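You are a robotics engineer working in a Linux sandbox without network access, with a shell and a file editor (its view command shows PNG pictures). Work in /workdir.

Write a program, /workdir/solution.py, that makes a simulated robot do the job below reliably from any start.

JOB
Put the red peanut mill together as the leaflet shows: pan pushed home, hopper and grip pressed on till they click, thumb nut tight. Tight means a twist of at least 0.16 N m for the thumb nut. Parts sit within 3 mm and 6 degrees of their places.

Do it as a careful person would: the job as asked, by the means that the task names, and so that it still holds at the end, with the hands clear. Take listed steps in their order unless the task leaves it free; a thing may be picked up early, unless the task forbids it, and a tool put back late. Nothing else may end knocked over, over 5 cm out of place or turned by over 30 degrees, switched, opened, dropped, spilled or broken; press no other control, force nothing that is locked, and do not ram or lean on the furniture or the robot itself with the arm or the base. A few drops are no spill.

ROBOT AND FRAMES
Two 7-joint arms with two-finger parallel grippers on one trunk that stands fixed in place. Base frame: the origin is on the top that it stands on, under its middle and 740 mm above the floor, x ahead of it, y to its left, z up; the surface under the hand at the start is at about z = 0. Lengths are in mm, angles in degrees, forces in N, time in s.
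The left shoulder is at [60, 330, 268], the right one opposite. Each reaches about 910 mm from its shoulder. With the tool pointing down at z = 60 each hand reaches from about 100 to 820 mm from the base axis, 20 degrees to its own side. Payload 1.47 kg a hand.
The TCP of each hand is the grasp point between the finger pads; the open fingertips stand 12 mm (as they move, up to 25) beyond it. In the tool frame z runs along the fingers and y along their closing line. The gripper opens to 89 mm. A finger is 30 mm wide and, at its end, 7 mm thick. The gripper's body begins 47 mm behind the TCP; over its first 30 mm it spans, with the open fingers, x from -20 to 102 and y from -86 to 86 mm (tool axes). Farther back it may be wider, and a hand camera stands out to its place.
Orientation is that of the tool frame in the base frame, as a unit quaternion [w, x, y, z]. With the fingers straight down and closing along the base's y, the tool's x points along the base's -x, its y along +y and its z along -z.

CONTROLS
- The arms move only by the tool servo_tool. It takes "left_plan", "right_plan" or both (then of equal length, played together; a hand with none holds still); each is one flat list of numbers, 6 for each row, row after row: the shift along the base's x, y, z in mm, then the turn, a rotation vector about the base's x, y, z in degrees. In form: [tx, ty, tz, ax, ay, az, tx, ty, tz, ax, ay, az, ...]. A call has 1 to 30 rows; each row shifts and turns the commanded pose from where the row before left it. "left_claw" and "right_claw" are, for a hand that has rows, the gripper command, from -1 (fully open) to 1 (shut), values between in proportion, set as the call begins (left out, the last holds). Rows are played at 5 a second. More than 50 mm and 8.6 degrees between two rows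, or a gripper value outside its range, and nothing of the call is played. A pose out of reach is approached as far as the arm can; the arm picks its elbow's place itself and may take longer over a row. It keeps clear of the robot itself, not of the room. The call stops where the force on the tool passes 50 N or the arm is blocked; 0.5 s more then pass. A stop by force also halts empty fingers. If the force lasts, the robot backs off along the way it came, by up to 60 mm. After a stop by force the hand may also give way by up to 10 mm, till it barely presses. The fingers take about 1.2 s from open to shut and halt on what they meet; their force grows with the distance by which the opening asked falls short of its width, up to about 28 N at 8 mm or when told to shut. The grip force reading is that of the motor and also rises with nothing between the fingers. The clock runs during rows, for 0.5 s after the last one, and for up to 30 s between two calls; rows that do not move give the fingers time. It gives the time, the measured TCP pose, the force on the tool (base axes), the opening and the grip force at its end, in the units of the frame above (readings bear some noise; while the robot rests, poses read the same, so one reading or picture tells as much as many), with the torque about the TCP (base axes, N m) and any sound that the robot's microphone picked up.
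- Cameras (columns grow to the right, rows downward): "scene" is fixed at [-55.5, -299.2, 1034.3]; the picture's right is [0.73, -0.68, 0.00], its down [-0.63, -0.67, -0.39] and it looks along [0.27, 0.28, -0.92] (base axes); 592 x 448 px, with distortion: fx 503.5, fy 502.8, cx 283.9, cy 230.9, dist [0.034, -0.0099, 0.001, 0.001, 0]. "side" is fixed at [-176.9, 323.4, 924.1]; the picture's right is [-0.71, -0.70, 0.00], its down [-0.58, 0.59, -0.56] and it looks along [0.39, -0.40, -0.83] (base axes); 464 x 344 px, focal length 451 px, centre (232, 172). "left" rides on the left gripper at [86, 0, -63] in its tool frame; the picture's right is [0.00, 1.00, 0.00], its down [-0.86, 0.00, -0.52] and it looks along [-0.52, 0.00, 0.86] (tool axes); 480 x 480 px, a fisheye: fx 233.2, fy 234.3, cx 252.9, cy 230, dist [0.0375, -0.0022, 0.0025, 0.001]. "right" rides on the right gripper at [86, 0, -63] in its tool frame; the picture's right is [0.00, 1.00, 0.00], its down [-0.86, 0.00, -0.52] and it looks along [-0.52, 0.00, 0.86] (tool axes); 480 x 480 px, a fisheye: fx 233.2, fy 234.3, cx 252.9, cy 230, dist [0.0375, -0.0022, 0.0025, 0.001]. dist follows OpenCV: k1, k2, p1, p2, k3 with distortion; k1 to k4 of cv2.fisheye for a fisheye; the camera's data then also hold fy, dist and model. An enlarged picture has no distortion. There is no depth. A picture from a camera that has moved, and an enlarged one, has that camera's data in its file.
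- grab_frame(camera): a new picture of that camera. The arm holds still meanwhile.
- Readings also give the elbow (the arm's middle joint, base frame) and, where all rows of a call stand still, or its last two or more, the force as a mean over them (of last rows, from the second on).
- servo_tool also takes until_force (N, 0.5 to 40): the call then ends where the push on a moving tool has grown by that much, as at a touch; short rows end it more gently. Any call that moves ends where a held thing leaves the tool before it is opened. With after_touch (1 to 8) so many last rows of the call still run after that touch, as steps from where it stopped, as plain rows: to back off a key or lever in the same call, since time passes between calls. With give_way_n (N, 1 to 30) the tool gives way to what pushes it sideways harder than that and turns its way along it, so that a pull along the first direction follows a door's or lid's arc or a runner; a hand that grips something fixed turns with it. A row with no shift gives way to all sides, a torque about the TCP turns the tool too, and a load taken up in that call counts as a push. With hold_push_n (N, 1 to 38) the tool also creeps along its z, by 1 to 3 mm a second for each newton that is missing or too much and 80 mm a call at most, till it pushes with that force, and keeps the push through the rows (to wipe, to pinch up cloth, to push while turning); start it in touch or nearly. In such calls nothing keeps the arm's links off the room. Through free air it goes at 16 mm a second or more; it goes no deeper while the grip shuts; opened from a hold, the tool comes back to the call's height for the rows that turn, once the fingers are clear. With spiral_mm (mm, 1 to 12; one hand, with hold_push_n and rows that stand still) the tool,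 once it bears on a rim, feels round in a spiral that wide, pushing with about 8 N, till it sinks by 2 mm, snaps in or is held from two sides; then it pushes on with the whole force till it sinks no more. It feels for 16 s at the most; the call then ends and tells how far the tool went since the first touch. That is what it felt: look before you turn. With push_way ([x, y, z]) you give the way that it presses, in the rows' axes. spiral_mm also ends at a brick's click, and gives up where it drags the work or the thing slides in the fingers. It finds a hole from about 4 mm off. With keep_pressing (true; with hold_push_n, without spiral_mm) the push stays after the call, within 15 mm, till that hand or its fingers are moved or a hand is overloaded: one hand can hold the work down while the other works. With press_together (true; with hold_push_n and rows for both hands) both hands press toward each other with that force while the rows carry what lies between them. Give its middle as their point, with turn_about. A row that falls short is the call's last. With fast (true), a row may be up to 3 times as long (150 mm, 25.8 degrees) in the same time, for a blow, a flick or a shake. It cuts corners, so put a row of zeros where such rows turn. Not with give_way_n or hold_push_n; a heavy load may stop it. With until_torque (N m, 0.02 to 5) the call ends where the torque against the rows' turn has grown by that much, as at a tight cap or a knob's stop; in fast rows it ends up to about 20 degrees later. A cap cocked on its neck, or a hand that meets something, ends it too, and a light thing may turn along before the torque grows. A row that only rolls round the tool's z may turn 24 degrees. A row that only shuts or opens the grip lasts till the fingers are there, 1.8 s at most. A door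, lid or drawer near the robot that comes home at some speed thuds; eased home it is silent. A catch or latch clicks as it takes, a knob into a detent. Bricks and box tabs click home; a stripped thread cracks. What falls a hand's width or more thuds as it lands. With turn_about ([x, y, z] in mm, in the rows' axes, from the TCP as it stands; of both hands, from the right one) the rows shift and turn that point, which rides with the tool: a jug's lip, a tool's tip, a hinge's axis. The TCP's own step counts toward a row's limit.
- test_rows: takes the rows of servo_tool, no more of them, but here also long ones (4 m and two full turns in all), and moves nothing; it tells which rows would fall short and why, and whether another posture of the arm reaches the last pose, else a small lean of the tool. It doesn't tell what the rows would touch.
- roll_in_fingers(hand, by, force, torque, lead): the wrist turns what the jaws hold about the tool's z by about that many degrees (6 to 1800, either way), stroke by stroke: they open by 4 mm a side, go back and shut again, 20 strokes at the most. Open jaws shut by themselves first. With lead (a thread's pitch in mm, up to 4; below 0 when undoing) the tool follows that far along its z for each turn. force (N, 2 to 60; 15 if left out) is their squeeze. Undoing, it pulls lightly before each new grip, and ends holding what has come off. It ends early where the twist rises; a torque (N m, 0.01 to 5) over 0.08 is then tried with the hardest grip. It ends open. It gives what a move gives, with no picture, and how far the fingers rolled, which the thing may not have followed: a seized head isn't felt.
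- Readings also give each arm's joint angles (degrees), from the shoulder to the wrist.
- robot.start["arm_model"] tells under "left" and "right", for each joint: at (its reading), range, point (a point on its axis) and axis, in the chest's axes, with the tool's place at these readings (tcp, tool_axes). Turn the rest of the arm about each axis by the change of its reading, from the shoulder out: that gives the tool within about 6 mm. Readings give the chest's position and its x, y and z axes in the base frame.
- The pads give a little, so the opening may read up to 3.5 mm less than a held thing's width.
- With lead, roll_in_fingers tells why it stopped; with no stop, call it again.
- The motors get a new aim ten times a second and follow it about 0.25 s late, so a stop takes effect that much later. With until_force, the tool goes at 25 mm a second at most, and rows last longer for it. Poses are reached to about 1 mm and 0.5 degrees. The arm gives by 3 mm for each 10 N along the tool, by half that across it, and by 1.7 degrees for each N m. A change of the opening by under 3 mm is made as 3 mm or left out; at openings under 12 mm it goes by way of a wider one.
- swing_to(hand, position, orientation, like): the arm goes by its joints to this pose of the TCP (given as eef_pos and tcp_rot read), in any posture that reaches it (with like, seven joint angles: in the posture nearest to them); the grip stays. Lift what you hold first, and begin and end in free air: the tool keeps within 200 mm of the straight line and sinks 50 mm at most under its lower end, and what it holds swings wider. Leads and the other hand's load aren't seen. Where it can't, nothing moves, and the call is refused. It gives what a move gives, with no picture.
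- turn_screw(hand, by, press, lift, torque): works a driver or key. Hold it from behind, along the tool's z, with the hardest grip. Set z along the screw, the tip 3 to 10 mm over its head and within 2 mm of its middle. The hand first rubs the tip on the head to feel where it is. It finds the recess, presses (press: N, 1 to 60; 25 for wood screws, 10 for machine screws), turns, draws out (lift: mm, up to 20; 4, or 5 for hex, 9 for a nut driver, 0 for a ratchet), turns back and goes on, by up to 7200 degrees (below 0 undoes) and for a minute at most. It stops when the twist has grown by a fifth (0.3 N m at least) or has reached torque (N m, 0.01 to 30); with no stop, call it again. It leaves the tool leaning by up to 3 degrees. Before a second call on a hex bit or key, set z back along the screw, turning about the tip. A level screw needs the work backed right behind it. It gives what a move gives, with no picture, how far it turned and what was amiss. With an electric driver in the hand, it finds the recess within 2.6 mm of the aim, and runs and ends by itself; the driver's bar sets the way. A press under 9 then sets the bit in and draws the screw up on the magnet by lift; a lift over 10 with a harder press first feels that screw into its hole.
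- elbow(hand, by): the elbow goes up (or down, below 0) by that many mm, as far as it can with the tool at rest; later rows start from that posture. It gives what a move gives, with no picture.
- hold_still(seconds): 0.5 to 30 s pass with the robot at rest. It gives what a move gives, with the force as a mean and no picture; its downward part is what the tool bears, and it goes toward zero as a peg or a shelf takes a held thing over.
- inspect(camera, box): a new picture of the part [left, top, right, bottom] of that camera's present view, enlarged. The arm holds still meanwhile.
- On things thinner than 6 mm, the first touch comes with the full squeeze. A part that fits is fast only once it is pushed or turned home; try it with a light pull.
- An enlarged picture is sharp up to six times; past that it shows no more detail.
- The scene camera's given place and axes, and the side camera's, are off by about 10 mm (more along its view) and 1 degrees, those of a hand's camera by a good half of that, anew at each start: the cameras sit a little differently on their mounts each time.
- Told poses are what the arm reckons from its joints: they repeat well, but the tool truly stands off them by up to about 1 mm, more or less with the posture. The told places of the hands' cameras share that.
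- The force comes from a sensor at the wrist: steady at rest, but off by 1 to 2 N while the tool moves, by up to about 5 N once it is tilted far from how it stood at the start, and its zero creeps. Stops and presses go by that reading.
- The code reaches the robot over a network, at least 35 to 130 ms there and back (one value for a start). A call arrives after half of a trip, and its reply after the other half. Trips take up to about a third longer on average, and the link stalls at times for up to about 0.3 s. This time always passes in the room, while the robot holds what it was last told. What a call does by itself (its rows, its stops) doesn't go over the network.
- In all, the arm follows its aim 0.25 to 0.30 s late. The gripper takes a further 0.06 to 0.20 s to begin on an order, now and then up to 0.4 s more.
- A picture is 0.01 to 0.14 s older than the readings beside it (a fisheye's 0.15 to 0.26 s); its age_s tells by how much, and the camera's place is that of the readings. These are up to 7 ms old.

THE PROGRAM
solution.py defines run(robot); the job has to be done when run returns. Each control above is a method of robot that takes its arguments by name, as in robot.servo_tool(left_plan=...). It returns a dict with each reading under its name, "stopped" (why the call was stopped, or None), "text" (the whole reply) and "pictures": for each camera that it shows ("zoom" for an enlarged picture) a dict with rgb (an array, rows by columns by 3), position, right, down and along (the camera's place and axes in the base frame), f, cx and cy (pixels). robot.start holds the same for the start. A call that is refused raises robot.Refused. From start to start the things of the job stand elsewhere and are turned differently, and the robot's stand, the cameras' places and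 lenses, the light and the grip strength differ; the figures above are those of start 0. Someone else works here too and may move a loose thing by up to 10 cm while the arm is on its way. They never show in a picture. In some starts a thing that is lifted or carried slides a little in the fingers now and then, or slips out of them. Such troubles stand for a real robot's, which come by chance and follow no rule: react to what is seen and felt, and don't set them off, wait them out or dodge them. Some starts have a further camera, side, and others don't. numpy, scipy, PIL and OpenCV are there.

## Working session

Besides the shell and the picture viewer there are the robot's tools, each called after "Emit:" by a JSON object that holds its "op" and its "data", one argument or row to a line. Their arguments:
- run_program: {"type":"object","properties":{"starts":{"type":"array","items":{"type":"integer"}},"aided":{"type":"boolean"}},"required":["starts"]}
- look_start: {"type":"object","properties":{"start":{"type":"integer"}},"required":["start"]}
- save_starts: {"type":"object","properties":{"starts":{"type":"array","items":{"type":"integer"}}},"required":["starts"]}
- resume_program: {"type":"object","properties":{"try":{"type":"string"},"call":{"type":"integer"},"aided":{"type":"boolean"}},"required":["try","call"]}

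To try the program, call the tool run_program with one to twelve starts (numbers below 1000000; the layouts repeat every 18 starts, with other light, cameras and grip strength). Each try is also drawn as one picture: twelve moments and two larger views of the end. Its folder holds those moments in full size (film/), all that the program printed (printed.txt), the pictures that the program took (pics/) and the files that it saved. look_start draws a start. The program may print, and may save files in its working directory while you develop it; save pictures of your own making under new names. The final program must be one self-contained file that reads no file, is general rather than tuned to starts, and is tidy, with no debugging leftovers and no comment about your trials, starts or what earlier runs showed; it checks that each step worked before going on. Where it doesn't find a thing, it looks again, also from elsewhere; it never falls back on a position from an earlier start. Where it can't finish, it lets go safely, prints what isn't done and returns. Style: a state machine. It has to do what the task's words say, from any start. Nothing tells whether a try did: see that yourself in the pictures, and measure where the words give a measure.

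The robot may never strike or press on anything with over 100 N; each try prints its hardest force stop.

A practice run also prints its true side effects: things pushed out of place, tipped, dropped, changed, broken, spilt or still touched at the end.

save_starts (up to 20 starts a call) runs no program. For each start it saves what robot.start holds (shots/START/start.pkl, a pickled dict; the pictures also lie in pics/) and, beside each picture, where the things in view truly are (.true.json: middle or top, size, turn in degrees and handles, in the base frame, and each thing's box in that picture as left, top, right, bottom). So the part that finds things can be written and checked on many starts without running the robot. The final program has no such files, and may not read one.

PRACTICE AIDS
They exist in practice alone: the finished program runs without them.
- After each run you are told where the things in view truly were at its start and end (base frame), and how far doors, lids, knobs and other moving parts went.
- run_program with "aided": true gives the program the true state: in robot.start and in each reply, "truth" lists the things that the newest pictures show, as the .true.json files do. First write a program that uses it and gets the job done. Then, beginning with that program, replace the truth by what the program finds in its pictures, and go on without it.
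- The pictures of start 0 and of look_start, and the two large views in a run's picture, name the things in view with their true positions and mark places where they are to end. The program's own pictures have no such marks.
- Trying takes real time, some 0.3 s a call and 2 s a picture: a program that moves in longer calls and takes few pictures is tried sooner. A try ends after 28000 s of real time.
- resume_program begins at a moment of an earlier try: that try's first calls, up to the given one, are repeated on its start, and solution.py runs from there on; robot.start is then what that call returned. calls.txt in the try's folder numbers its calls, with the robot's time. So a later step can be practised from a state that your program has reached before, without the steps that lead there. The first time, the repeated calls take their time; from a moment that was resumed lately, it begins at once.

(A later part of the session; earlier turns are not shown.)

```bash
cd /workdir && cat src/k_job.py
```

```text
# ---------------------------------------------------------------- the job

ORDER = ("pan", "burr", "auger", "hopper", "cover", "crank", "nut", "grip")
CLICKS = ("hopper", "grip")
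CATCH = 1.5
TOLERANCE = 2.2
MOST_SETBACKS = 10
MOST_REPEATS = 25

# The parts that have to be felt home, and how far short of their seats they can be worked on.
SLACK = {"pan": 75, "hopper": 6, "nut": 12, "grip": 8}

# How far aside and how far turned a part is tried, one after the other, when it doesn't go in.
TRIES = ((0, 0, 0), (0, 0, 0), (0, 0, 2.5), (0, 0, -2.5), (0.8, 0, 0), (0, 0.8, 0), (-0.8, 0, 0), (0, -0.8, 0))


def inward(name):
    """The way that a part goes in, in the frame of its seat."""
    return EY if name == "pan" else -EZ


class Job(Worker):
    """The state machine: each state does one step, checks it and returns the next state."""

    def __init__(self, robot):
        super().__init__(Rig(robot), World())
        self.planner = Planner(self.rig.arms, self.world)
        self.felt, self.last_seen, self.reviewed = set(), {}, False
        self.setbacks, self.repeats = Counter(), Counter()
        self.part = self.hand = self.path = None
        self.cameras = []

    def run(self):
        state = self.survey
        while state:
            state = self.advance(state)

    def advance(self, state):
        try:
            self.repeats[self.part, state.__name__] += 1
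            if self.repeats[self.part, state.__name__] > MOST_REPEATS and state != self.give_up:
                return self.give_up
            return state()
        except Trouble as trouble:
            print(f"{self.part or 'bench'}, {state.__name__}: {trouble}")
            self.flops, self.attempt = self.flops + self.attempt, []
            self.setbacks[self.part] += 1
            if self.setbacks[self.part] >= MOST_SETBACKS:
                return self.give_up
            return {Moved: self.follow_mill, Slipped: self.put_down}.get(type(trouble), self.recover)

    # ---- what the states share

    def seat(self):
        return self.world.mill @ self.world.seat(self.part)

    def short(self, name):
        """How far a part that is in the mill stands short of its seat."""
        return -(inv(self.world.seat(name)) @ self.world.seats[name])[:3, 3] @ inward(name)

    def done(self, name):
        if name not in self.world.seats or self.short(name) > TOLERANCE:
            return False
        if name == "crank":
            settled = "nut" in self.world.seats or self.repeats[name, "straighten"]
            return abs(heading(self.world.seats[name][:3, 0])) < (3.2 if settled else 1.5)
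        return name in self.felt or name not in SLACK

    def front(self):
        """The side from which the part is best seen in the mill, if there is one."""
        return -self.world.mill[:3, 1] * (self.part == "pan")

    def tool_for(self, station):
        """The tool's pose that brings the held part to a station of its path, which is given from its seat."""
        return self.seat() @ station @ self.load[self.hand].pose

    def focus(self, station):
        return apply(self.seat() @ station, (0, 45, 20) if self.part == "pan" else (0, 0, 0))

    def bring(self, options, at_mill):
        """Takes the held part to the start of a path, and measures there how it sits in the hand."""
        name, hand, grasp = self.part, self.hand, self.load[self.hand]
        option = self.begin(options)
        self.check_hold(hand)
        self.path = inv(self.seat()) @ option.detail
        watched = self.watch(hand, self.focus(self.path[1]), option.way[1], self.swept(option), self.front() * at_mill)
        self.cameras = [hand] + [other(hand)] * watched
        point = apply(self.held(hand), BODIES[name].centre) - 45 * EZ
        self.measure(hand, self.cameras, point, 125, at_mill)
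        slid, turned = gap(self.load[hand].pose, grasp.pose)
        if slid > 5 or turned > 7:
            raise Trouble("it has shifted in the fingers")

    def line_up(self, station):
        """Brings the held part to a station, as the cameras see it."""
        for _ in range(3):
            before = self.tool_for(station)
            self.measure(self.hand, self.cameras, self.focus(station), 75, True)
            shifted, turned = gap(self.tool_for(station), before)
            if shifted > 6 or turned > 7:
                raise Trouble("it has shifted in the fingers")
            self.creep(self.hand, self.tool_for(station))
            if shifted < 1 and turned < 1.5:
                break

    def fit_in_mill(self, views, point, places):
        """The part's fit, if it shows near one of some poses in the mill's frame, the likeliest first."""
        name, world = self.part, self.world
        self.anchor(views, point, name, world.mill @ places[0])
        spread = (1, 3.5, 0.4, 0.5, 0.5, 1.5) if name == "pan" else (1, 1, 3, 2, 2, 3)
        fit = best_fit(BODIES[name], world.mill @ np.array(places), views, spread, world.mounted(name),
                       pivot=np.zeros(3), play=0.2, frame=self.seat())
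        shows = fit.score > 0.15 and not shows_through(BODIES[name], fit.pose, views, world.mounted(name))
        return fit if shows else None

    def sits(self, place):
        """Notes how the part sits if a pose has it in the mill as it should be; tells whether it has."""
        name, world, way = self.part, self.world, inward(self.part)
        off = inv(self.seat()) @ place
        short, aside = -off[:3, 3] @ way, np.linalg.norm(np.cross(off[:3, 3], way))
        if aside > 4.5 or angle(off[:3, 2], EZ) > 6 or not -6 < short < SLACK.get(name, TOLERANCE):
            return False
        world.loose.pop(name, None)
        if short > TOLERANCE:
            self.felt.discard(name)
        world.seats[name] = world.seat(name) @ pose(-way * short * (name in SLACK and name not in self.felt))
        if name == "crank":
            world.square = 0.0
            world.turn_crank(inv(world.mill) @ place)
        return True

    def take_in_place(self):
        """Takes hold of the part where it sits in the mill."""
        place = self.world.mill @ self.world.seats[self.part]
        path = np.array([place, place, self.seat() if self.part == "crank" else place])
        hand = self.take(self.planner.picks(self.part, place, [(path, 0)]), place)
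        self.cameras = [hand]
        return hand

    def find_again(self, place):
        """Looks at the part where the hand has just left it."""
        self.last_seen[self.part] = apply(place, BODIES[self.part].centre)
        self.examine(self.part, place)
        return self.choose

    def lower(self, way):
        """Takes the held part down a way till it touches, lets it go and looks at it there."""
        hand, (above, near, spot) = self.hand, way
        self.exits[hand] = [above]
        if self.creep(hand, near):
            raise Trouble("the spot to set it down on isn't free")
        self.exits[hand].append(near)
        heights = (42, 35, 29, 24, 20, 16, 12, 8, 5, 2, 0, -2, -4)
        self.ease(hand, [blend(spot, near, height / 50) for height in heights], -EZ, 2)
        place = self.held(hand)
        self.let_go(hand)
        return self.find_again(place)

    def free_hands(self):
        """Takes the hands out into free air; they keep only a loose part that they still hold."""
        for hand, load in self.load.items():
            if load and (not self.rig.grips(hand) or load.name in self.world.seats):
                self.last_seen[load.name] = apply(self.held(hand), BODIES[load.name].centre)
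                self.let_go(hand)
            self.withdraw(hand)

    # ---- the states

    def survey(self):
        """Finds the mill, the furniture and the parts, and calibrates the cameras on the mill."""
        world, shots = self.world, self.sweep()
        views = [view for _, _, view in shots]
        if not world.spot_mill(views):
            raise Trouble("the mill wasn't found")
        for hand in HANDS:
            self.calibrate(hand)
        for hand, tool, view in shots:
            view.camera = tool @ self.rig.mounts[hand]
        world.board, world.leaflet = find_furniture(views, world.mounted())
        chart = Chart(views)
        for name in RESTS:
            self.locate(name, chart, tumbled=False)
        return self.choose

    def choose(self):
        """Goes on with the first part that isn't done."""
        self.part, self.attempt = next((name for name in ORDER if not self.done(name)), None), []
        if self.part is None:
            return self.review
        if self.part in self.world.loose and self.sits(self.world.loose[self.part]):
            return self.choose
        if self.part in self.world.seats:
            return {"crank": self.straighten, "nut": self.tighten}.get(self.part, self.press)
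        if self.part not in self.world.loose:
            return self.seek
        return self.gauge if self.part == "crank" else self.pick

    def seek(self):
        """Looks for the part round the place where it was last seen, and on the mill."""
        last, mill = self.last_seen.pop(self.part, None), apply(self.world.mill, (0, -10, 80))
        if last is None:
            return self.take_stock
        if self.locate(self.part, Chart(self.views_round(last))):
            return self.choose
        if self.locate(self.part, Chart(self.close_views(mill, 125), range(16, 170, 8), around(mill, 110)), 2):
            return self.choose
        return self.take_stock

    def take_stock(self):
        """Looks all over the bench for the parts that aren't in the mill; any of them may have been moved."""
        chart = Chart([view for _, _, view in self.sweep(PATCHES + OUTSKIRTS)])
        for name, place in list(self.world.loose.items()):
            self.examine(name, place)
        if not self.locate(self.part, chart, 6):
            self.setbacks[self.part] += 2
            raise Trouble("it wasn't found")
        return self.choose

    def gauge(self):
        """Finds how the auger's square is turned."""
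        auger = self.world.mill @ SEATS["auger"]
        views = self.close_views(apply(auger, SQUARE.centre), 25)
        fit = best_fit(SQUARE, [auger @ turn(EZ, spin) for spin in range(0, 90, 15)], views,
                       (1, 1, 0.7, 0.2, 0.2, 7), self.world.mounted("auger"))
        if fit.score < 0.25:
            raise Moved("the auger's square wasn't made out")
        self.world.square = wrap(heading((inv(auger) @ fit.pose)[:3, 0]), 90)
        return self.carry if any(self.load.values()) else self.pick

    def pick(self):
        """Takes the part so that it can go into the mill or, failing that, be set down in a better place."""
        name, place = self.part, self.world.loose[self.part]
        options = self.planner.picks(name, place, self.planner.seating(name))
        if not options or options[0].cost > 7 or self.setbacks[name]:
            options = cheapest(options + self.planner.detours(name, place, 3 + 3 * self.repeats[name, "set_down"]))
        self.last_seen[name] = apply(place, BODIES[name].centre)
        try:
            self.hand = hand = self.take(options, place)
        except Blocked:
            return self.nudge
        del self.world.loose[name]
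        way = [*self.exits[hand], self.rig.tool(hand)]
        self.withdraw(hand)
        try:
            self.check_hold(hand)
        except Slipped:
            return self.lower(way)
        return self.carry

    def nudge(self):
        """Shoves a part that can't be taken as it lies."""
        name, place = self.part, self.world.loose[self.part]
        option = self.begin(self.planner.nudges(name), lambda option: 0)
        hand, (above, ready, end) = option.hand, option.way
        self.confirm(hand, name, place)
        self.exits[hand] = [above]
        if self.creep(hand, ready):
            raise Trouble(f"the {hand} hand met something on its way to the {name}")
        self.exits[hand].append(ready)
        self.creep(hand, end)
        place = pose(self.rig.tool(hand)[:3, 3] - ready[:3, 3]) @ place
        self.withdraw(hand)
        return self.find_again(place)

    def carry(self):
        """Brings the part over the mill, if it is held so that it can go in."""
        options = self.planner.fittings(self.hand, self.load[self.hand])
        if not options or options[0].cost > 6 + 3 * self.repeats[self.part, "set_down"]:
            return self.set_down
        try:
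            self.bring(options, True)
        except Blocked:
            return self.set_down
        return self.insert

    def set_down(self):
        """Stands the part on a free spot, to be taken anew."""
        self.bring(self.planner.set_downs(self.hand, self.load[self.hand]), False)
        return self.lower(self.tool_for(self.path))

    def put_down(self):
        """Lowers a part that has slipped in the fingers onto a free spot, by feel alone."""
        hand = self.hand
        self.free_hands()
        if not self.load[hand]:
            return self.recover
        self.creep(hand, shift(z=35) @ self.rig.tool(hand))
        return self.lower(self.begin(self.planner.set_downs(hand, self.load[hand])).way)

    def insert(self):
        """Lines the part up just short of its place and eases it in."""
        hand, name, way = self.hand, self.part, inward(self.part)
        (entry, gate, stop), end = self.path[:3], self.path[-1]
        length = back = (stop - gate)[:3, 3] @ way
        self.exits[hand] = [self.tool_for(entry)]
        if self.creep(hand, self.tool_for(gate)):
            raise Trouble("it met something on its way to the mill")
        self.exits[hand].append(self.tool_for(gate))
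        zero = self.rig.wrench(hand)
        for across, along, spin in TRIES:
            self.line_up(raised(stop, -way * back))
            aim = raised(stop @ turn(EZ, spin), across * EX + along * np.cross(way, EX))
            steps = [d for d in np.arange(-1, back - 1, 2)[::-1] if d < 7 or d > length - 17 or d % 16 == 15]
            self.ease(hand, [self.tool_for(raised(aim, -way * d)) for d in steps], self.seat()[:3, :3] @ way, 3)
            self.check_hold(hand)
            short = (stop - inv(self.seat()) @ self.held(hand))[:3, 3] @ way
            if short < 1.5 + CATCH * (name in CLICKS):
                break
            back = min(length, short + 4)
            self.creep(hand, self.tool_for(raised(stop, -way * back)))
        else:
            raise Trouble("it wouldn't go in")
        if name == "auger":
            self.slide_down(hand, zero)
        self.exits[hand] = [shift(z=(entry - end)[2, 3]) @ self.rig.tool(hand)]
        self.world.seats[name] = self.world.seat(name) @ pose(way * (way @ end[:3, 3]))
        self.felt.discard(name)
        if name == "crank":
            self.swivel(hand)
        if name == "nut" and self.screw_down(hand):
            self.felt.add(name)
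            self.world.seats[name] = SEATS[name]
        self.let_go(hand)
        return self.verify

    def verify(self):
        """Looks at the part in the mill from where the hands are and, in doubt, from better places."""
        name, world, seat = self.part, self.world, self.world.seat(self.part)
        places = [world.seats.get(name, seat)]
        point = apply(world.mill @ places[0], (0, 0, 20) if name == "pan" else BODIES[name].centre)
        views, self.cameras = [self.rig.look(hand, point, 80) for hand in self.cameras], []
        fit = self.fit_in_mill(views, point, places)
        if fit and fit.score > 0.3 and self.sits(fit.pose):
            return self.choose
        places += [seat @ pose(-inward(name) * short) for short in np.arange(0, np.abs(GATES[name]).max(), 7)]
        places += [seat @ turn(EZ, spin) for spin in range(8, 360, 8) if name == "crank"]
        fit = self.fit_in_mill(self.close_views(point, 100, self.front()), point, places)
        if fit and fit.score > 0.3 and self.sits(fit.pose):
            return self.choose
        world.seats.pop(name, None)
        self.last_seen[name] = point
        if fit:
            self.examine(name, fit.pose)
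        return self.choose

    def press(self):
        """Pushes the pan home, or presses the hopper or the grip on till it clicks."""
        name, world = self.part, self.world
        option = self.begin(self.planner.pushes(name, max(0, self.short(name))), lambda option: option.detail[0])
        hand, (above, ready, end), left = option.hand, option.way, option.detail[1]
        way, point = unit((end - ready)[:3, 3]), self.seat()[:3, 3]
        self.anchor([self.rig.look(hand, point, 100)], point, name, world.mill @ world.seats[name])
        self.exits[hand], snaps = [above], self.rig.snaps
        if self.creep(hand, ready):
            raise Trouble(f"the {hand} hand met something on its way to push")
        self.exits[hand].append(ready)
        self.creep(hand, raised(end, -4 * way))
        goals = [raised(end, way * d) for d in ([0] if left else np.arange(-2, 16, 1.5))]
        touched = self.ease(hand, goals, way, 28 if name in CLICKS else 4)
        missing = (end - self.rig.tool(hand))[:3, 3] @ way
        self.withdraw(hand)
        if missing > 3 or not (touched or left):
            raise Trouble("it wasn't felt to go home")
        world.seats[name] = world.seat(name) @ pose(-inward(name) * left)
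        if self.rig.snaps > snaps or not (left or name in CLICKS):
            self.felt.add(name)
        elif name in CLICKS and self.repeats[name, "press"] % 2 == 0:
            return self.tug
        self.cameras = [hand]
        return self.verify

    def tug(self):
        """Tries a part that wasn't heard to click with a light pull.

        If it comes off it is put on anew, the hopper with its other end down: only one of its ends clicks.
        """
        self.hand = hand = self.take_in_place()
        held_fast = self.ease(hand, [shift(z=height) @ self.rig.tool(hand) for height in (1.5, 3, 4.5, 6)], EZ, 4)
        self.check_hold(hand)
        if held_fast:
            self.felt.add(self.part)
            self.let_go(hand)
            return self.verify
        del self.world.seats[self.part]
        if self.part == "hopper":
            self.load[hand] = self.load[hand]._replace(pose=turned_over("hopper") @ self.load[hand].pose)
        self.withdraw(hand)
        return self.carry

    def straighten(self):
        """Takes the crank where it sits and turns it to its heading; the nut has to be tried again after that."""
        hand = self.take_in_place()
        self.felt.discard("nut")
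        self.swivel(hand)
        self.let_go(hand)
        return self.verify

    def tighten(self):
        """Takes the nut where it sits and rolls it on."""
        hand = self.take_in_place()
        if not self.screw_down(hand):
            raise Trouble("it didn't get tight")
        self.felt.add("nut")
        self.world.seats["nut"] = SEATS["nut"]
        self.let_go(hand)
        return self.verify

    def review(self):
        """Makes sure that the later steps haven't shaken the pan out, and takes the hands clear."""
        if not self.reviewed:
            self.part, self.reviewed = "pan", True
            return self.verify
        for hand in HANDS:
            self.retire(hand)
        print("The mill is assembled.")

    def recover(self):
        """Gets the hands free and goes on from what they hold."""
        self.free_hands()
        self.cameras = []
        if self.world.leaflet is None:
            return self.survey
        if any(self.load.values()):
            return self.gauge if self.part == "crank" else self.carry
        if self.part is None:
            return self.choose
        self.world.loose.pop(self.part, None)
        last = self.last_seen.get(self.part)
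        at_mill = last is not None and np.hypot(*(last - self.seat()[:3, 3])[:2]) < (100 if self.part == "pan" else 45)
        return self.verify if at_mill or self.part in self.world.seats else self.choose

    def follow_mill(self):
        """Finds the mill anew, and how its crank is turned."""
        self.free_hands()
        world, last = self.world, self.world.mill
        world.mill_in_doubt = True
        if not world.spot_mill(self.views_round(last[:3, 3])):
            world.spot_mill([view for _, _, view in self.sweep()])
        world.mill_in_doubt = False
        views = self.close_views(apply(world.mill, (0, 0, 90)), 125)
        guesses = [last] + [world.mill @ turn(EZ, spin) for spin in (0, 90, 180, 270)]
        fit = max((Fit(world.stack(), guess, views, (4, 4, 0.7, 0.2, 0.2, 2)) for guess in guesses),
                  key=lambda fit: fit.evidence)
        if fit.score < 0.3:
            raise Moved("the mill wasn't found")
        world.mill = level(fit.pose, BOARD_TOP)
        if "crank" in world.seats:
            guesses = [world.mill @ turn(EZ, spin) @ world.seats["crank"] for spin in range(0, 360, 12)]
            fit = best_fit(BODIES["crank"], guesses, views, (0.6, 0.6, 0.6, 1, 1, 6), world.mounted("crank"),
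                           pivot=np.zeros(3))
            world.turn_crank(inv(world.mill) @ fit.pose)
        return self.recover

    def give_up(self):
        """Sets down what is held, takes the hands clear and tells what is left."""
        with contextlib.suppress(Trouble):
            self.free_hands()
            if any(self.load.values()):
                self.set_down()
        for hand in HANDS:
            with contextlib.suppress(Trouble):
                if self.load[hand]:
                    self.exits[hand] = [self.rig.tool(hand)]
                    self.creep(hand, shift(z=-self.rig.tool(hand)[2, 3]) @ self.rig.tool(hand))
                    self.let_go(hand)
                self.retire(hand)
        print("Not done:", ", ".join(name for name in ORDER if not self.done(name)) or "the last check")


def run(robot):
    Job(robot).run()
```

```bash
cd /workdir && cat src/c_arm.py src/d_rig.py src/f_find.py src/g2_locate.py
```

```text
# ---------------------------------------------------------------- arm kinematics

class Arm:
    """Forward and inverse kinematics of one arm, for many postures at once."""

    WRIST = 200.0
    EASY = np.array([45.0, -15.0, -10.0, 120.0, 0.0, 80.0, 0.0])
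    STIFFNESS = np.array([0.15, 0.6, 1.0, 0.3, 0.7, 0.3, 0.05])
    LIMITS = np.array([(-120, 170), (-55, 105), (-170, 170), (20, 174), (-175, 175), (-70, 140), (-175, 175)]).T
    SEEDS = np.array([[0, -20, 0, 125, 0, 80, 0], [50, -50, -60, 125, -40, 80, 0], [-50, -50, 60, 125, 40, 80, 0],
                      [0, -10, 0, 150, 100, 60, 0], [0, -10, 0, 150, -100, 60, 0],
                      [0, -10, 0, 155, 150, -30, 0], [0, -10, 0, 155, -150, -30, 0]], float)

    def __init__(self, model, chest):
        self.at = np.array(model["at"])
        self.low, self.high = np.clip(np.array(model["range"]).T, *self.LIMITS)
        self.points = apply(chest, model["point"])
        self.axes = unit(model["axis"]) @ chest[:3, :3].T
        u, _, v = np.linalg.svd(np.array(model["tool_axes"]).T)
        self.tool = chest @ pose(model["tcp"], u @ v)
        self.cross = np.array([np.cross(a, np.eye(3)).T for a in self.axes])

    def chain(self, q):
        """The tool's poses, and the points and axes of the joints."""
        q = np.radians(np.atleast_2d(q) - self.at)
        R, t = np.tile(np.eye(3), (len(q), 1, 1)), np.zeros((len(q), 3))
        points, axes = [], []
        for i, K in enumerate(self.cross):
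            points.append(R @ self.points[i] + t)
            axes.append(R @ self.axes[i])
            s, c = np.sin(q[:, i])[:, None, None], np.cos(q[:, i])[:, None, None]
            R = R @ (np.eye(3) + s * K + (1 - c) * (K @ K))
            t = points[-1] - R @ self.points[i]
        T = np.tile(np.eye(4), (len(q), 1, 1))
        T[:, :3, :3], T[:, :3, 3] = R, t
        return T @ self.tool, np.stack(points, 1), np.stack(axes, 1)

    def margin(self, q):
        return np.minimum(q - self.low, self.high - q).min(-1)

    def solve(self, goals, q, steps=25, relax=0.0):
        """Postures for the goals, starting from q; relax draws them toward an easy one."""
        q = np.array(np.broadcast_to(q, (max(len(goals), len(np.atleast_2d(q))), 7)), float)
        for step in range(steps + 1):
            T, points, axes = self.chain(q)
            swing = rotvec(goals[:, :3, :3] @ T[:, :3, :3].transpose(0, 2, 1))
            error = np.c_[(goals[:, :3, 3] - T[:, :3, 3]) / 4, swing]
            size = np.linalg.norm(error, axis=1)
            if step == steps or (not relax and size.max() < 0.05):
                return q, size < 0.3
            arms = np.cross(axes, T[:, None, :3, 3] - points) * np.radians(1) / 4
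            J = np.concatenate([arms, axes], 2).transpose(0, 2, 1)
            pull = np.zeros_like(q)
            if relax and step < steps - 4:
                pull = self.STIFFNESS * (self.EASY - q) * 0.25
                pull += np.maximum(0, self.low + 22 - q) - np.maximum(0, q - self.high + 22)
                pull = np.clip(pull * relax, -12, 12)
            error = error * np.minimum(1, 35 / (size + 1e-9))[:, None] - np.einsum("nij,nj->ni", J, pull)
            x = np.linalg.solve(J @ J.transpose(0, 2, 1) + 0.003 * np.eye(6), error[..., None])[..., 0]
            q = np.clip(q + pull + np.einsum("nij,ni->nj", J, x), self.low + 1, self.high - 1)

    def postures(self, goals):
        """Several postures for each goal: the goals' indices and the joint angles."""
        index = np.repeat(np.arange(len(goals)), len(self.SEEDS))
        q = np.tile(self.SEEDS, (len(goals), 1))
        wrist = goals[index, :3, 3] - self.WRIST * goals[index, :3, 2] - self.points[0]
        q[:, 0] += np.degrees(np.arctan2(wrist[:, 1], wrist[:, 0])) * self.axes[0, 2]
        T, _, axes = self.chain(q)
        across, wanted = T[:, :3, 0], goals[index, :3, 0]
        roll = np.arctan2(np.sum(np.cross(across, wanted) * axes[:, 6], 1), np.sum(across * wanted, 1))
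        q[:, 6] = np.clip(np.degrees(roll), -150, 150)
        q, reached = self.solve(goals[index], q, 28, 1.0)
        return index[reached], q[reached]

    def balls(self, q):
        """The tool's poses, and spheres round the links from the shoulder to the flange."""
        T, p, axes = self.chain(q)
        forearm, last = unit(axes[:, 4] * np.sum(axes[:, 4] * (p[:, 4] - p[:, 3]), 1)[:, None]), T[:, :3, 2]
        centres = ([p[:, 1] + t * (p[:, 2] - p[:, 1]) for t in (0, 0.35, 0.7)] + [p[:, 3]] +
                   [p[:, 4] - s * forearm for s in (290, 210, 135, 65, 0)] + [p[:, 6] - s * last for s in (95, 35)])
        radii = np.broadcast_to(np.array([80, 72, 68, 85, 62, 54, 52, 52, 58, 48, 46])[:, None], (len(T), 11, 1))
        return T, np.concatenate([np.stack(centres, 1), radii], 2)

    def freedom(self, q):
        """How readily the tool moves in its worst direction: zero in a singular posture."""
        T, points, axes = self.chain(q)
        arms = np.cross(axes, (T[:, :3, 3] - self.WRIST * T[:, :3, 2])[:, None] - points) / 300
        return np.linalg.svd(np.concatenate([arms, axes], 2), compute_uv=False)[:, -1]

    def strain(self, q):
        """How far a posture is from an easy one and how near to the joints' ends."""
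        near = np.maximum(0, 25 - np.minimum(q - self.low, self.high - q))
        return (self.STIFFNESS * (q - self.EASY) ** 2).sum(-1) / 4000 + (near ** 2).sum(-1) / 150



# ---------------------------------------------------------------- the robot

class Trouble(Exception):
    """A step didn't go as planned."""


class Refusal(Trouble):
    """The robot wouldn't carry out a call."""


class Blocked(Trouble):
    """No arm has a way to where it is needed."""


class Moved(Trouble):
    """The mill isn't where it was last seen."""


class Slipped(Trouble):
    """A part is still in the hand, but not as it was taken."""


def told_camera(picture):
    u, _, v = np.linalg.svd(np.c_[picture["right"], picture["down"], picture["along"]])
    return pose(picture["position"], u @ v)


class Rig:
    """The robot's controls and latest readings, in terms of poses."""

    def __init__(self, robot):
        self.robot, self.now, self.snaps = robot, robot.start, 0
        chest = pose(self.now["chest position"], np.array(self.now["chest axes"]).T)
        self.arms = {hand: Arm(self.now["arm_model"][hand], chest) for hand in HANDS}
        self.lenses = {hand: self.now["pictures"][hand] for hand in HANDS}
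        self.mounts = {hand: inv(self.tool(hand)) @ told_camera(self.lenses[hand]) for hand in HANDS}
        self.aims = {hand: self.tool(hand) for hand in HANDS}
        self.settled = False

    def call(self, name, **arguments):
        try:
            reply = getattr(self.robot, name)(**arguments)
        except self.robot.Refused as refusal:
            raise Refusal(f"{name} was refused: {refusal}") from None
        if "left_eef_pos" in reply:
            self.now = reply
        self.snaps += "snap" in reply["text"]
        return reply

    def tool(self, hand):
        w, x, y, z = self.now[hand + "_tcp_rot"]
        return pose(self.now[hand + "_eef_pos"], Rotation.from_quat((x, y, z, w)).as_matrix())

    def joints(self, hand):
        return np.array(self.now[hand + "_joint angles"], float)

    def opening(self, hand):
        return float(np.clip(self.now[hand + "_width"], 0, FULL_OPENING))

    def force(self, hand):
        return np.array(self.now[hand + "_force"], float)

    def wrench(self, hand):
        """The force, and the torque in N mm."""
        return np.array([self.force(hand), 1000 * np.array(self.now[hand + "_wrist_torque"])])

    def grips(self, hand):
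        return self.opening(hand) > 3 and self.now[hand + "_grasp_force"] > 8

    def rows(self, hand, rows, **options):
        """Plays the rows; tells whether they were stopped."""
        self.settled = False
        return bool(self.call("servo_tool", **{hand + "_plan": np.ravel(rows).tolist()}, **options)["stopped"])

    def step(self, hand, offset, swing=(0, 0, 0), speed=100.0, **options):
        """Shifts and turns the commanded pose; tells whether that was stopped."""
        count = max(1, int(np.ceil(max(np.linalg.norm(offset) * 5 / speed, np.linalg.norm(swing) / 6))))
        row = np.r_[offset, swing] / count
        stopped = any(self.rows(hand, [row] * min(30, count - done), **options) for done in range(0, count, 30))
        aim = self.aims[hand]
        aim = pose(aim[:3, 3] + offset, turn(swing, np.linalg.norm(swing))[:3, :3] @ aim[:3, :3])
        self.aims[hand] = self.tool(hand) if stopped else aim
        return stopped

    def move(self, hand, goal, speed=100.0, **options):
        """Goes straight to a pose, making up for some of the last miss; tells whether it was stopped."""
        here = self.aims[hand] = blend(self.aims[hand], self.tool(hand), 0.3)
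        return self.step(hand, goal[:3, 3] - here[:3, 3], rotvec(goal @ inv(here)), speed, **options)

    def can_follow(self, hand, way):
        """Whether the robot would take the hand straight through some poses."""
        rows = [np.r_[(b - a)[:3, 3], rotvec(b @ inv(a))] for a, b in itertools.pairwise([self.aims[hand], *way])]
        return "fall short" not in self.call("test_rows", **{hand + "_plan": np.ravel(rows).tolist()})["text"]

    def swing(self, hand, posture):
        """Swings to a posture; tells whether the arm took about that one."""
        goal = self.arms[hand].chain(posture)[0][0]
        x, y, z, w = Rotation.from_matrix(goal[:3, :3]).as_quat().tolist()
        self.settled = False
        try:
            reply = self.call("swing_to", hand=hand, position=goal[:3, 3].tolist(), orientation=[w, x, y, z],
                              like=posture.tolist())
        except Refusal:
            return False
        self.aims[hand] = goal
        if gap(self.tool(hand), goal)[0] > 5:
            self.aims[hand] = self.tool(hand)
            raise Trouble(f"the {hand} arm's swing was cut short: {reply['stopped']}")
        return np.abs(self.joints(hand) - posture).max() < 45

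    def jaws(self, hand, opening):
        self.rows(hand, np.zeros(6), **{hand + "_claw": float(np.clip(1 - 2 * opening / FULL_OPENING, -1, 1))})

    def rest(self):
        if not self.settled:
            self.call("hold_still", seconds=0.5)
        self.settled = True

    def look(self, hand, point, radius):
        """An enlarged picture of the surroundings of a point."""
        self.rest()
        tool = self.tool(hand)
        lens = View(self.lenses[hand], tool @ self.mounts[hand])
        size = np.array(lens.rgb.shape[1::-1])
        half = np.clip(radius * lens.scale(point), size.min() / 12, size.min() / 3.6)
        middle = np.clip(lens.project(point)[0], half, size - half)
        box = np.rint(np.r_[middle - half, middle + half]).astype(int).tolist()
        picture = self.call("inspect", camera=hand, box=box)["pictures"]["zoom"]
        screens = [screen for each in HANDS for screen in gripper_screens(self.tool(each), self.opening(each))]
        return View(picture, lens.camera, screens)


# ---------------------------------------------------------------- finding things

BENCH = np.array([(-80.0, -640.0), (720.0, 640.0)])


def around(point, reach):
    return point[:2] + np.array([(-reach, -reach), (reach, reach)])


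class Chart:
    """The edges of some views, sorted by direction and laid onto level planes over the table."""

    CELL, LEVEL, WAYS = 2.0, 4.0, 8

    def __init__(self, views, heights=(0, 8, 16), bounds=BENCH):
        """Things are sought within the bounds, with their lowest points at the heights."""
        self.views, self.heights, self.low = views, heights, bounds[0]
        self.size = tuple(((bounds[1] - bounds[0]) / self.CELL).astype(int))
        self.sheets = [sheet for sheet in map(self.flatten, views) if sheet]
        self.layers = {}

    def flatten(self, view):
        """A view's edges as if they lay on the table, on a grid of 1 mm."""
        def grid(low, high, cell):
            xy = np.stack(np.meshgrid(*(np.arange(a, b, cell) for a, b in zip(low, high))), 2)
            uv = view.project(np.c_[xy.reshape(-1, 2), np.zeros(xy.size // 2)])
            return xy, uv.reshape(xy.shape).astype(np.float32), view.covers(uv).reshape(xy.shape[:2])

        xy, _, seen = grid(self.low - 60, self.low + np.array(self.size) * self.CELL + 60, 10)
        if not seen.any():
            return None
        low = xy[seen].min(0) - 10
        _, uv, seen = grid(low, xy[seen].max(0) + 10, 1)
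        zoom = view.scale(np.r_[xy.mean((0, 1)), 0])
        tones = cv2.GaussianBlur(view.tones(), (0, 0), max(0.5, 0.5 * zoom))
        flat = cv2.GaussianBlur(cv2.remap(tones, uv, None, cv2.INTER_LINEAR), (0, 0), 0.7)
        gx, gy = (cv2.Sobel(flat, cv2.CV_32F, *d, scale=1 / 8) for d in ((1, 0), (0, 1)))
        xx, xy, yy = ((a * b).sum(2) for a, b in ((gx, gx), (gx, gy), (gy, gy)))
        noise = np.clip(np.median(np.sqrt(xx + yy)[seen]), 0.004, 0.012)
        ways = []
        for c, s in arc(1, 0, 180, count=self.WAYS + 1)[:-1]:
            across = c * c * xx + 2 * c * s * xy + s * s * yy
            strength = np.sqrt(np.maximum(0, across - 6 * (xx + yy - across) - 2 * noise ** 2))
            ways.append(cv2.dilate((250 * seen * strength / (strength + 4 * noise)).astype(np.uint8), np.ones((3, 3))))
        return view.eye, low, ways, seen.astype(np.uint8)

    def layer(self, level):
        if level not in self.layers:
            total, most = np.zeros((2, self.WAYS, *self.size[::-1]), np.uint16)
            count = np.zeros(self.size[::-1], np.uint16)
            for eye, low, ways, seen in self.sheets:
                grow = eye[2] / (eye[2] - level * self.LEVEL)
                warp = np.c_[np.eye(2) * grow * self.CELL, eye[:2] + (self.low - eye[:2]) * grow - low]
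                laid = [cv2.warpAffine(m, warp, self.size, flags=cv2.INTER_LINEAR | cv2.WARP_INVERSE_MAP)
                        for m in ways + [seen]]
                total, most, count = total + laid[:-1], np.maximum(most, laid[:-1]), count + laid[-1]
            self.layers[level] = ((most + total // np.maximum(count, 1)) // 2).astype(np.uint8)
        return self.layers[level]

    def match(self, rows):
        """How well edges (rows of a point and a direction) fit when shifted to each cell."""
        total = np.zeros(self.size[::-1], np.uint16)
        cells = np.rint(rows[:, :3] / (self.CELL, self.CELL, self.LEVEL)).astype(int)
        ways = np.rint(np.arctan2(rows[:, 3], -rows[:, 4]) / np.pi * self.WAYS).astype(int) % self.WAYS
        width, height = self.size
        for (x, y, level), way in zip(cells, ways):
            if abs(x) < width and abs(y) < height:
                total[max(0, -y):height - max(0, y), max(0, -x):width - max(0, x)] += \
                    self.layer(level)[way, max(0, y):height + min(0, y), max(0, x):width + min(0, x)]
        return total.astype(np.float32) / (250 * len(rows))

    def search(self, body, attitude, yaws, count, allowed=None):
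        """The best matches of a body that rests in an attitude, as scores and poses."""
        rest = shift(z=-body.lowest(attitude)) @ attitude
        rest = pose(-apply(rest, body.centre) * (1, 1, 0)) @ rest
        eye = apply(inv(rest), (0, 0, 450))
        rows = body.edges(eye)
        rows = rows[~body.hides(rows[:, :3], eye) & (np.abs(rows[:, 3:] @ rest[2, :3]) < 0.75)]
        rows = rows[np.random.default_rng(0).permutation(len(rows))[:70 if len(yaws) > 6 else 200]]
        placings = [shift(z=z) @ turn(EZ, yaw) @ rest for yaw in yaws for z in self.heights]
        best, which = np.zeros(self.size[::-1], np.float32), np.zeros(self.size[::-1], int)
        for i, T in enumerate(placings):
            score = self.match(np.c_[apply(T, rows[:, :3]), rows[:, 3:] @ T[:3, :3].T])
            which[score > best] = i
            best = np.maximum(best, score)
        y, x = np.nonzero((best >= cv2.dilate(best, np.ones((9, 9)))) & (best > 0.3 * best.max()))
        poses = np.array([pose((*(self.low + self.CELL * np.array(cell)), 0)) @ placings[i]
                          for *cell, i in zip(x, y, which[y, x])]).reshape(-1, 4, 4)
        order = np.argsort(-best[y, x])
        if allowed and len(order):
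            order = order[allowed(poses[order])]
        return [(float(best[y[i], x[i]]), poses[i]) for i in order[:count]]


def best_views(views, point, things):
    """The three sharpest of the views that have a point well in sight."""
    def shows(view):
        hidden = any(body.hides(apply(inv(at), [point]), apply(inv(at), view.eye))[0] for body, at in things)
        return view.covers(view.project(point), 14 * view.scale(point))[0] and not hidden

    return sorted(filter(shows, views), key=lambda view: -view.scale(point))[:3]


def best_fit(body, guesses, views, spread, others=(), **options):
    fits = [Fit([(body, np.eye(4))], guess, views, spread, others, **options) for guess in guesses]
    if not fits:
        raise Trouble("nothing in the pictures looks like what is sought")
    return max(fits, key=lambda fit: fit.evidence)


def level(T, height):
    """The pose set upright at a height."""
    return pose((*T[:2, 3], height)) @ turn(EZ, heading(T[:3, 0]))


def shows_red(view):
    red, green, blue = view.rgb.transpose(2, 0, 1)
    return np.mean((red > 1.7 * green + 8) & (blue > 0.7 * green)) > 0.005


def find_furniture(views, others):
    """The poses of the board and of the leaflet behind it."""
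    chart = Chart(views, [0])
    matches = chart.search(BODIES["board"], UPRIGHT, np.arange(-102, -78, 0.5), 3)
    board = best_fit(BODIES["board"], [at for _, at in matches], views, (4, 4, 0, 0, 0, 0.7), others, play=2)

    def behind(poses):
        gaps = np.array([apply(inv(board.pose) @ at, [(0, -210, 0), (0, 210, 0)])[:, 1].min() for at in poses]) - 140
        return (gaps > 12) & (gaps < 150)

    lower_edge = Body([block(-1, 1, -210, 210, 0, 2)], 4.0)
    matches = chart.search(lower_edge, UPRIGHT, np.arange(-8, 8.1, 0.5), 3, behind)
    guesses = [at @ shift(y=y) @ turn(EX, 90) for _, at in matches for y in (-20, 0, 20)]
    leaflet = best_fit(BODIES["leaflet"], guesses, views, (2, 7, 0, 0, 0, 0.5), others, play=2)
    if min(board.score, leaflet.score) < 0.3:
        raise Trouble("the board or the leaflet wasn't made out")
    return board.pose, leaflet.pose


# How a part is likely to lie, and how else it may come to rest: the axis and the angle of its tilt,
# and the step of its turns about the vertical. The parts that are easiest to tell come first.
RESTS = {"pan": [(EY, 0, 5)], "hopper": [(EY, 0, 360)], "cover": [(EY, 0, 360)], "crank": [(EY, 0, 5)],
         "burr": [(EY, 0, 15)], "auger": [(EY, 0, 360), (EY, 90, 8)], "nut": [(EY, 0, 360), (EY, 45, 30)],
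         "grip": [(EY, 83, 15)]}
TUMBLES = {"pan": [(EY, 180, 5), (EY, 90, 5), (EY, -90, 5)], "hopper": [(EY, 90, 8)],
           "cover": [(EY, 180, 360), (EY, 90, 10)], "crank": [(EY, 190, 5), (EX, 90, 5), (EX, -90, 5)],
           "burr": [(EY, 180, 15), (EX, 90, 10)], "auger": [], "nut": [(EY, 180, 360), (EY, 90, 15)],
           "grip": [(EY, 0, 360)]}

# The middle of each part's plainest outline: turned over about it, the part looks much the same.
CORES = {"pan": (0, 37.5, 18), "burr": (0, 0, 12), "auger": (0, 0, 41), "hopper": (0, 0, 28), "cover": (0, 0, 12.5),
         "crank": (37.5, 0, 5), "nut": (0, 0, 9.5), "grip": (0, 0, 19)}


def turned_over(name):
    return turn(EX, 180, CORES[name])


def by_lugs(place, views, things):
    """The burr's pose, turned about its axis to where the views show its lugs if that is plainly elsewhere."""
    fit = best_fit(LUGS, [place @ turn(EZ, spin) for spin in range(-90, 90, 10)], views, (0.2, 0.2, 0.2, 0.2, 0.2, 4),
                   things + [(RING, place)], frame=place, play=0.3)
    spin = wrap(heading((inv(place) @ fit.pose)[:3, 0]), 180)
    return place @ turn(EZ, spin) if fit.evidence > 12 and abs(spin) > 4 else place


def lookalikes(name, place, views, things):
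    """The poses that a part's pose may have been mistaken for; nothing shows which end of the hopper is which."""
    turns = [(EX, 180)] * (name != "hopper") + [(EY, 180), (EZ, 180)] * (name in ("pan", "crank"))
    poses = [place @ turn(axis, degrees, CORES[name]) for axis, degrees in turns]
    return [by_lugs(each, views, things) for each in poses + [place]] if name == "burr" else poses


def find_part(name, chart, world, count, tumbled):
    """Fits of a part, the best first, at places that nothing else takes up."""
    body, things, fits = BODIES[name], world.things(name), []
    core = body_balls(body) * (1, 1, 1, 0)
    core = core[body.distance(core[:, :3]) < 0.5]
    solids = [(each, at) for each, at in things if each not in FLOOR]

    def free(poses):
        middles = (poses @ np.r_[body.centre, 1])[:, :3]
        taken = [np.all(np.abs(apply(inv(at), middles) - each.centre) < each.high - each.centre, 1)
                 for each, at in world.strewn(name)]
        return (room_among(solids, carried(poses, core)) > -1.5) & ~np.any(taken, 0)

    for axis, tilt, step in RESTS[name] + TUMBLES[name] * tumbled:
        for score, guess in chart.search(body, turn(axis, tilt), range(0, 360, step), count, free):
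            clear = best_views(chart.views, apply(guess, body.centre), solids)
            fit = Fit([(body, UPRIGHT)], guess, clear, (2.5, 2.5, 3, 9, 9, 4), things)
            fits.append((score * (fit.score - 0.2) * np.sqrt(fit.points / len(fit.scores)), fit))
    return [fit for _, fit in sorted(fits, key=lambda pair: -pair[0]) if fit.score > 0.15 and fit.weakest > 0.06]
```

```bash
cd /workdir && cat /tmp/dr.py; python3 /tmp/dr.py 2>&1 | tail -50; cat tools/mk.sh; cat tools/t_new.py; ls tools
```

```text
exec(open('/workdir/tools/dev.py').read())
import re
for f in sorted(glob.glob('runs/0[2-9]*_start*/log.txt')):
    L=open(f).read().split('\n'); run=f.split('/')[1]
    if any('## DROP' in l for l in L): continue
    for i,l in enumerate(L):
        m=re.match(r'   > (\d+) (swing_to|[lr]) .*\((\w+) hand\): the held thing left',l)
        if not m: continue
        prev=[x for x in L[:i] if re.match(r'\d+ \w+ \w+',x)][-1].split()
        if prev[2] in('press',): continue
        c=int(m[1]); hand=m[3]; part=prev[1]
        cks=sorted(glob.glob(f'runs/{run}/ck_*.pkl')); nums=[int(x[-8:-4]) for x in cks]
        try:
            a=pickle.load(open([k for k,n in zip(cks,nums) if n<c][-1],'rb')); b=pickle.load(open([k for k,n in zip(cks,nums) if n>=c][0],'rb'))
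        except Exception as e: continue
        p0,p1=np.array(a['now'][hand+'_eef_pos']),np.array(b['now'][hand+'_eef_pos'])
        found=None
        for x in L[i:]:
            mm=re.match(r'   examine \d+ '+part+r' .*n\d+ \[(.*?)\] tilt (\d+)',x)
            if mm: found=(np.array(mm[1].split(),float),mm[2])
            if re.match(r'\d+ \w+ (pick|gauge)',x): break
        else: found=None
        print(run,part,prev[2],m[2],'from',p0.round(),'stop',p1.round(),'dt',round(b['now']['time']-a['now']['time'],1),'found',found and (found[0].round(),found[1],round(np.hypot(*(found[0]-p1)[:2]))))
026_start26 burr pick r from [366. 129. 186.] stop [190. -98. 175.] dt 24.5 found (array([186., -99.,  18.]), '12', 4)
026_start26 burr pick r from [184. -87. 159.] stop [186. -94. 175.] dt 22.7 found (array([187., -98.,  18.]), '12', 4)
028_start26 crank pick r from [ 331. -400.  361.] stop [431. -93. 171.] dt 31.0 found (array([439., -43.,  31.]), '10', 51)
028_start26 crank pick l from [346.   6. 307.] stop [458. -74. 165.] dt 22.1 found (array([441., -45.,  30.]), '10', 34)
028_start30 burr pick r from [ 332. -396.  361.] stop [ 350. -444.  174.] dt 22.8 found (array([ 395., -457.,   13.]), '0', 46)
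028_start30 burr pick r from [ 396. -473.  162.] stop [ 400. -457.  169.] dt 23.4 found (array([ 395., -456.,   13.]), '0', 5)
028_start30 crank carry swing_to from [ 407. -196.  168.] stop [ 372. -185.  218.] dt 2.3 found (array([ 362., -203.,   21.]), '0', 20)
036_start64 burr pick r from [157.  18. 187.] stop [ 387. -315.  177.] dt 24.7 found (array([ 374., -314.,   18.]), '14', 13)
036_start64 cover pick l from [360. 342. 296.] stop [368. 342. 169.] dt 26.8 found (array([344., 380.,  11.]), '0', 46)
036_start64 crank carry swing_to from [ 275. -155.  165.] stop [ 279. -105.  192.] dt 1.9 found (array([ 254., -117.,   22.]), '0', 28)
037_start54 auger pick l from [270. -23. 232.] stop [ 250. -300.  221.] dt 35.4 found (array([ 250., -304.,   53.]), '1', 4)
037_start54 auger pick l from [360. 343. 287.] stop [ 247. -300.  222.] dt 35.7 found (array([ 251., -305.,   54.]), '1', 6)
037_start57 crank pick r from [ 361. -335.  350.] stop [ 418. -167.  165.] dt 24.8 found (array([ 434., -132.,   25.]), '5', 39)
037_start59 auger pick l from [216.   7. 398.] stop [ 209. -246.  219.] dt 38.4 found (array([ 209., -246.,   52.]), '1', 1)
037_start70 pan carry swing_to from [238. 171. 173.] stop [294. 156. 220.] dt 2.2 found (array([247., 101.,  32.]), '170', 73)
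037_start70 cover carry swing_to from [138. 198. 158.] stop [305.  33. 264.] dt 2.5 found None
038_start77 burr carry swing_to from [312. -39. 232.] stop [295. -36. 361.] dt 5.4 found (array([182., 324.,  13.]), '0', 377)
038_start77 auger carry swing_to from [ 209. -245.  218.] stop [ 235. -162.  233.] dt 2.7 found (array([  96., -210.,   16.]), '92', 146)
038_start82 burr carry swing_to from [ 385. -315.  175.] stop [ 367. -181.  205.] dt 1.7 found (array([ 378., -208.,   21.]), '0', 29)
043_start88 crank pick r from [ 357. -343.  352.] stop [ 472. -135.  170.] dt 32.9 found (array([ 430., -160.,   21.]), '0', 48)
043_start88 crank pick r from [ 357. -343.  352.] stop [ 461. -140.  164.] dt 29.5 found (array([ 432., -159.,   21.]), '0', 35)
043_start88 nut pick l from [316.  11. 234.] stop [439. 328. 166.] dt 23.7 found (array([441., 309.,  17.]), '0', 19)
043_start88 grip carry swing_to from [ 417. -326.  163.] stop [ 413. -256.  264.] dt 5.5 found (array([ 483., -150.,   14.]), '84', 126)
043_start89 grip carry swing_to from [ 316. -224.  170.] stop [381. -36. 244.] dt 3.3 found (array([366., 118.,  28.]), '180', 155)
043_start92 nut set_down swing_to from [492. -74. 164.] stop [ 392. -193.  167.] dt 3.1 found None
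047_start88 burr pick r from [306. 119. 186.] stop [ 195. -100.  177.] dt 23.9 found (array([ 196., -105.,   21.]), '0', 5)
047_start88 auger set_down swing_to from [ 139. -167.  164.] stop [ 195. -142.  369.] dt 4.2 found (array([ 147., -234.,   15.]), '92', 103)
047_start88 crank pick r from [ 358. -343.  352.] stop [ 472. -136.  171.] dt 33.1 found (array([ 442., -168.,   22.]), '0', 44)
047_start93 crank pick r from [ 369. -339.  358.] stop [ 419. -167.  165.] dt 24.1 found (array([ 438., -128.,   21.]), '0', 43)
048_start97 nut pick l from [455. 202. 158.] stop [440. 198. 165.] dt 22.3 found (array([422., 192.,  23.]), '90', 19)
049_start106 grip carry swing_to from [ 408. -329.  161.] stop [ 405. -240.  260.] dt 7.0 found None
049_start107 auger carry swing_to from [ 442. -234.  219.] stop [367. -68. 274.] dt 6.4 found (array([ 458., -158.,   24.]), '92', 128)
049_start107 crank carry swing_to from [476. 183. 164.] stop [475. 182. 213.] dt 5.9 found (array([532., 238.,  14.]), '0', 80)
049_start107 crank carry swing_to from [476. 183. 164.] stop [475. 182. 213.] dt 5.9 found (array([532., 238.,  14.]), '0', 80)
#!/bin/bash
# usage: mk.sh [try call] ; STOP=part
cd /workdir; cat src/*.py tools/harness.py > solution.py
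[ -n "$1" ] && sed -i "s/^RESUME=None.*/RESUME=('$1',$2)/" solution.py
[ -n "$STOP" ] && sed -i "s/^STOP_AFTER=None/STOP_AFTER='$STOP'/" solution.py
[ -n "$DROPS" ] && sed -i "s/^DROPS={}/DROPS=$DROPS/" solution.py
[ -n "$FAULTS" ] && sed -i "s/^FAULTS=set()/FAULTS=$FAULTS/" solution.py
python3 -c "import ast;ast.parse(open('solution.py').read())" && echo built
exec(open('/workdir/tools/t_chain.py').read().split("if __name__")[0])
OLD=[world_of(s) for s in range(18)]
def synth(seed):
    rng=np.random.default_rng(seed); a,arms=OLD[rng.integers(18)]; b=OLD[rng.integers(18)][0]
    w=World(); w.mill_in_doubt=False
    w.board=pose((*rng.normal(size=2)*(8,25),0))@a.board@turn(EZ,rng.normal()*2)
    w.leaflet=pose((w.board-b.board)[:3,3]*(1,1,0))@b.leaflet
    c=w.board[:3,3]+(rng.uniform(-60,40),rng.uniform(-50,80),0); c[2]=8
    w.mill=pose(c)@turn(EZ,rng.uniform(0,360))@shift(0,20)
    for n in rng.permutation(ORDER):
        B=BODIES[n]; pts=B.creases[::3,:3]; things=[t for t in w.things(n) if t[0] not in FLOOR[:2]]
        while True:
            o=OLD[rng.integers(18)][0]; src=o.loose[n if rng.random()<.6 else ORDER[rng.integers(8)]]
            xy=src[:2,3]-o.board[:2,3]+w.board[:2,3]+rng.normal(size=2)*25
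            att=OLD[rng.integers(18)][0].loose[n].copy(); t=angle(att[:3,2],EZ)
            if t<60: att=I4.copy()
            att[:3,3]=0; R=turn(EZ,rng.uniform(0,360))@att; R=pose(-apply(R,B.centre))@R
            on=np.all(np.abs(apply(inv(w.board),(*xy,0))[:2])<(310,140))
            T=pose((*xy,8*on-B.lowest(R)))@R; P=np.c_[apply(T,pts)+(0,0,.6),np.zeros(len(pts))][None]
            if room_among(things,P)[0]>10 and room_among([t for t in w.things(n) if t[0] is BODIES['board']],P)[0]>0.2 and xy[0]>45: w.loose[str(n)]=T; break
    return w,arms
def whole(seed):
    w,arms=synth(seed); P=Planner(arms,w); t0=time.time(); notes=[]
    line=f"{seed} mill {w.mill[:2,3].round()} {heading(w.mill[:3,0]):.0f} leaf {w.leaflet[0,3]:.0f}:"
    for n in ORDER:
        c=apply(w.loose[n],BODIES[n].centre).round(); last=[]
        fit=P.fittings
        def f(h,g): last[:]=fit(h,g); return last
        P.fittings=f; r=chain(w,P,n); del P.fittings; w.loose.pop(n,None)
        ok=isinstance(r[-1],str) and r[-1].startswith('in')
        line+=f" {n[:2]}{r[-1][3:] if ok else '!!'}{'s'*(len(r)-1)*ok}"
        if not ok or len(r)>2: notes.append(f'    {n} at {c} {r}')
        if n in PUSHES and ok:
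            short=-(inv(w.mill@w.seat(n))@last[0].detail[-1])[1,3].round() if n=='pan' else 0
            w.seats[n]=SEATS[n]; k=0
            while True:
                p=P.pushes(n,short); line+=f'p{p[0].cost:.0f}' if p else ' NOPUSH'; k+=1
                if not p or not p[0].detail[1] or k>3: break
                short=p[0].detail[1]
        w.seats[n]=SEATS[n]@turn(EY,3.5*(n=='crank'))
    print('\n'.join([line+f' {time.time()-t0:.0f}s']+notes),flush=True)
if __name__=='__main__':
    for s in range(int(sys.argv[1]),int(sys.argv[2])): whole(s)
ba.py
base.py
dev.py
exp.py
exp2.py
exp3.py
exp_self.py
h_lookup.py
harness.py
harness0.py
mk.sh
mont.py
ortho.py
sheet.py
show.py
t1.py
t2.py
t3.py
t4.py
t5.py
t_chain.py
t_find.py
t_find2.py
t_new.py
t_plan.py
tri.py
```

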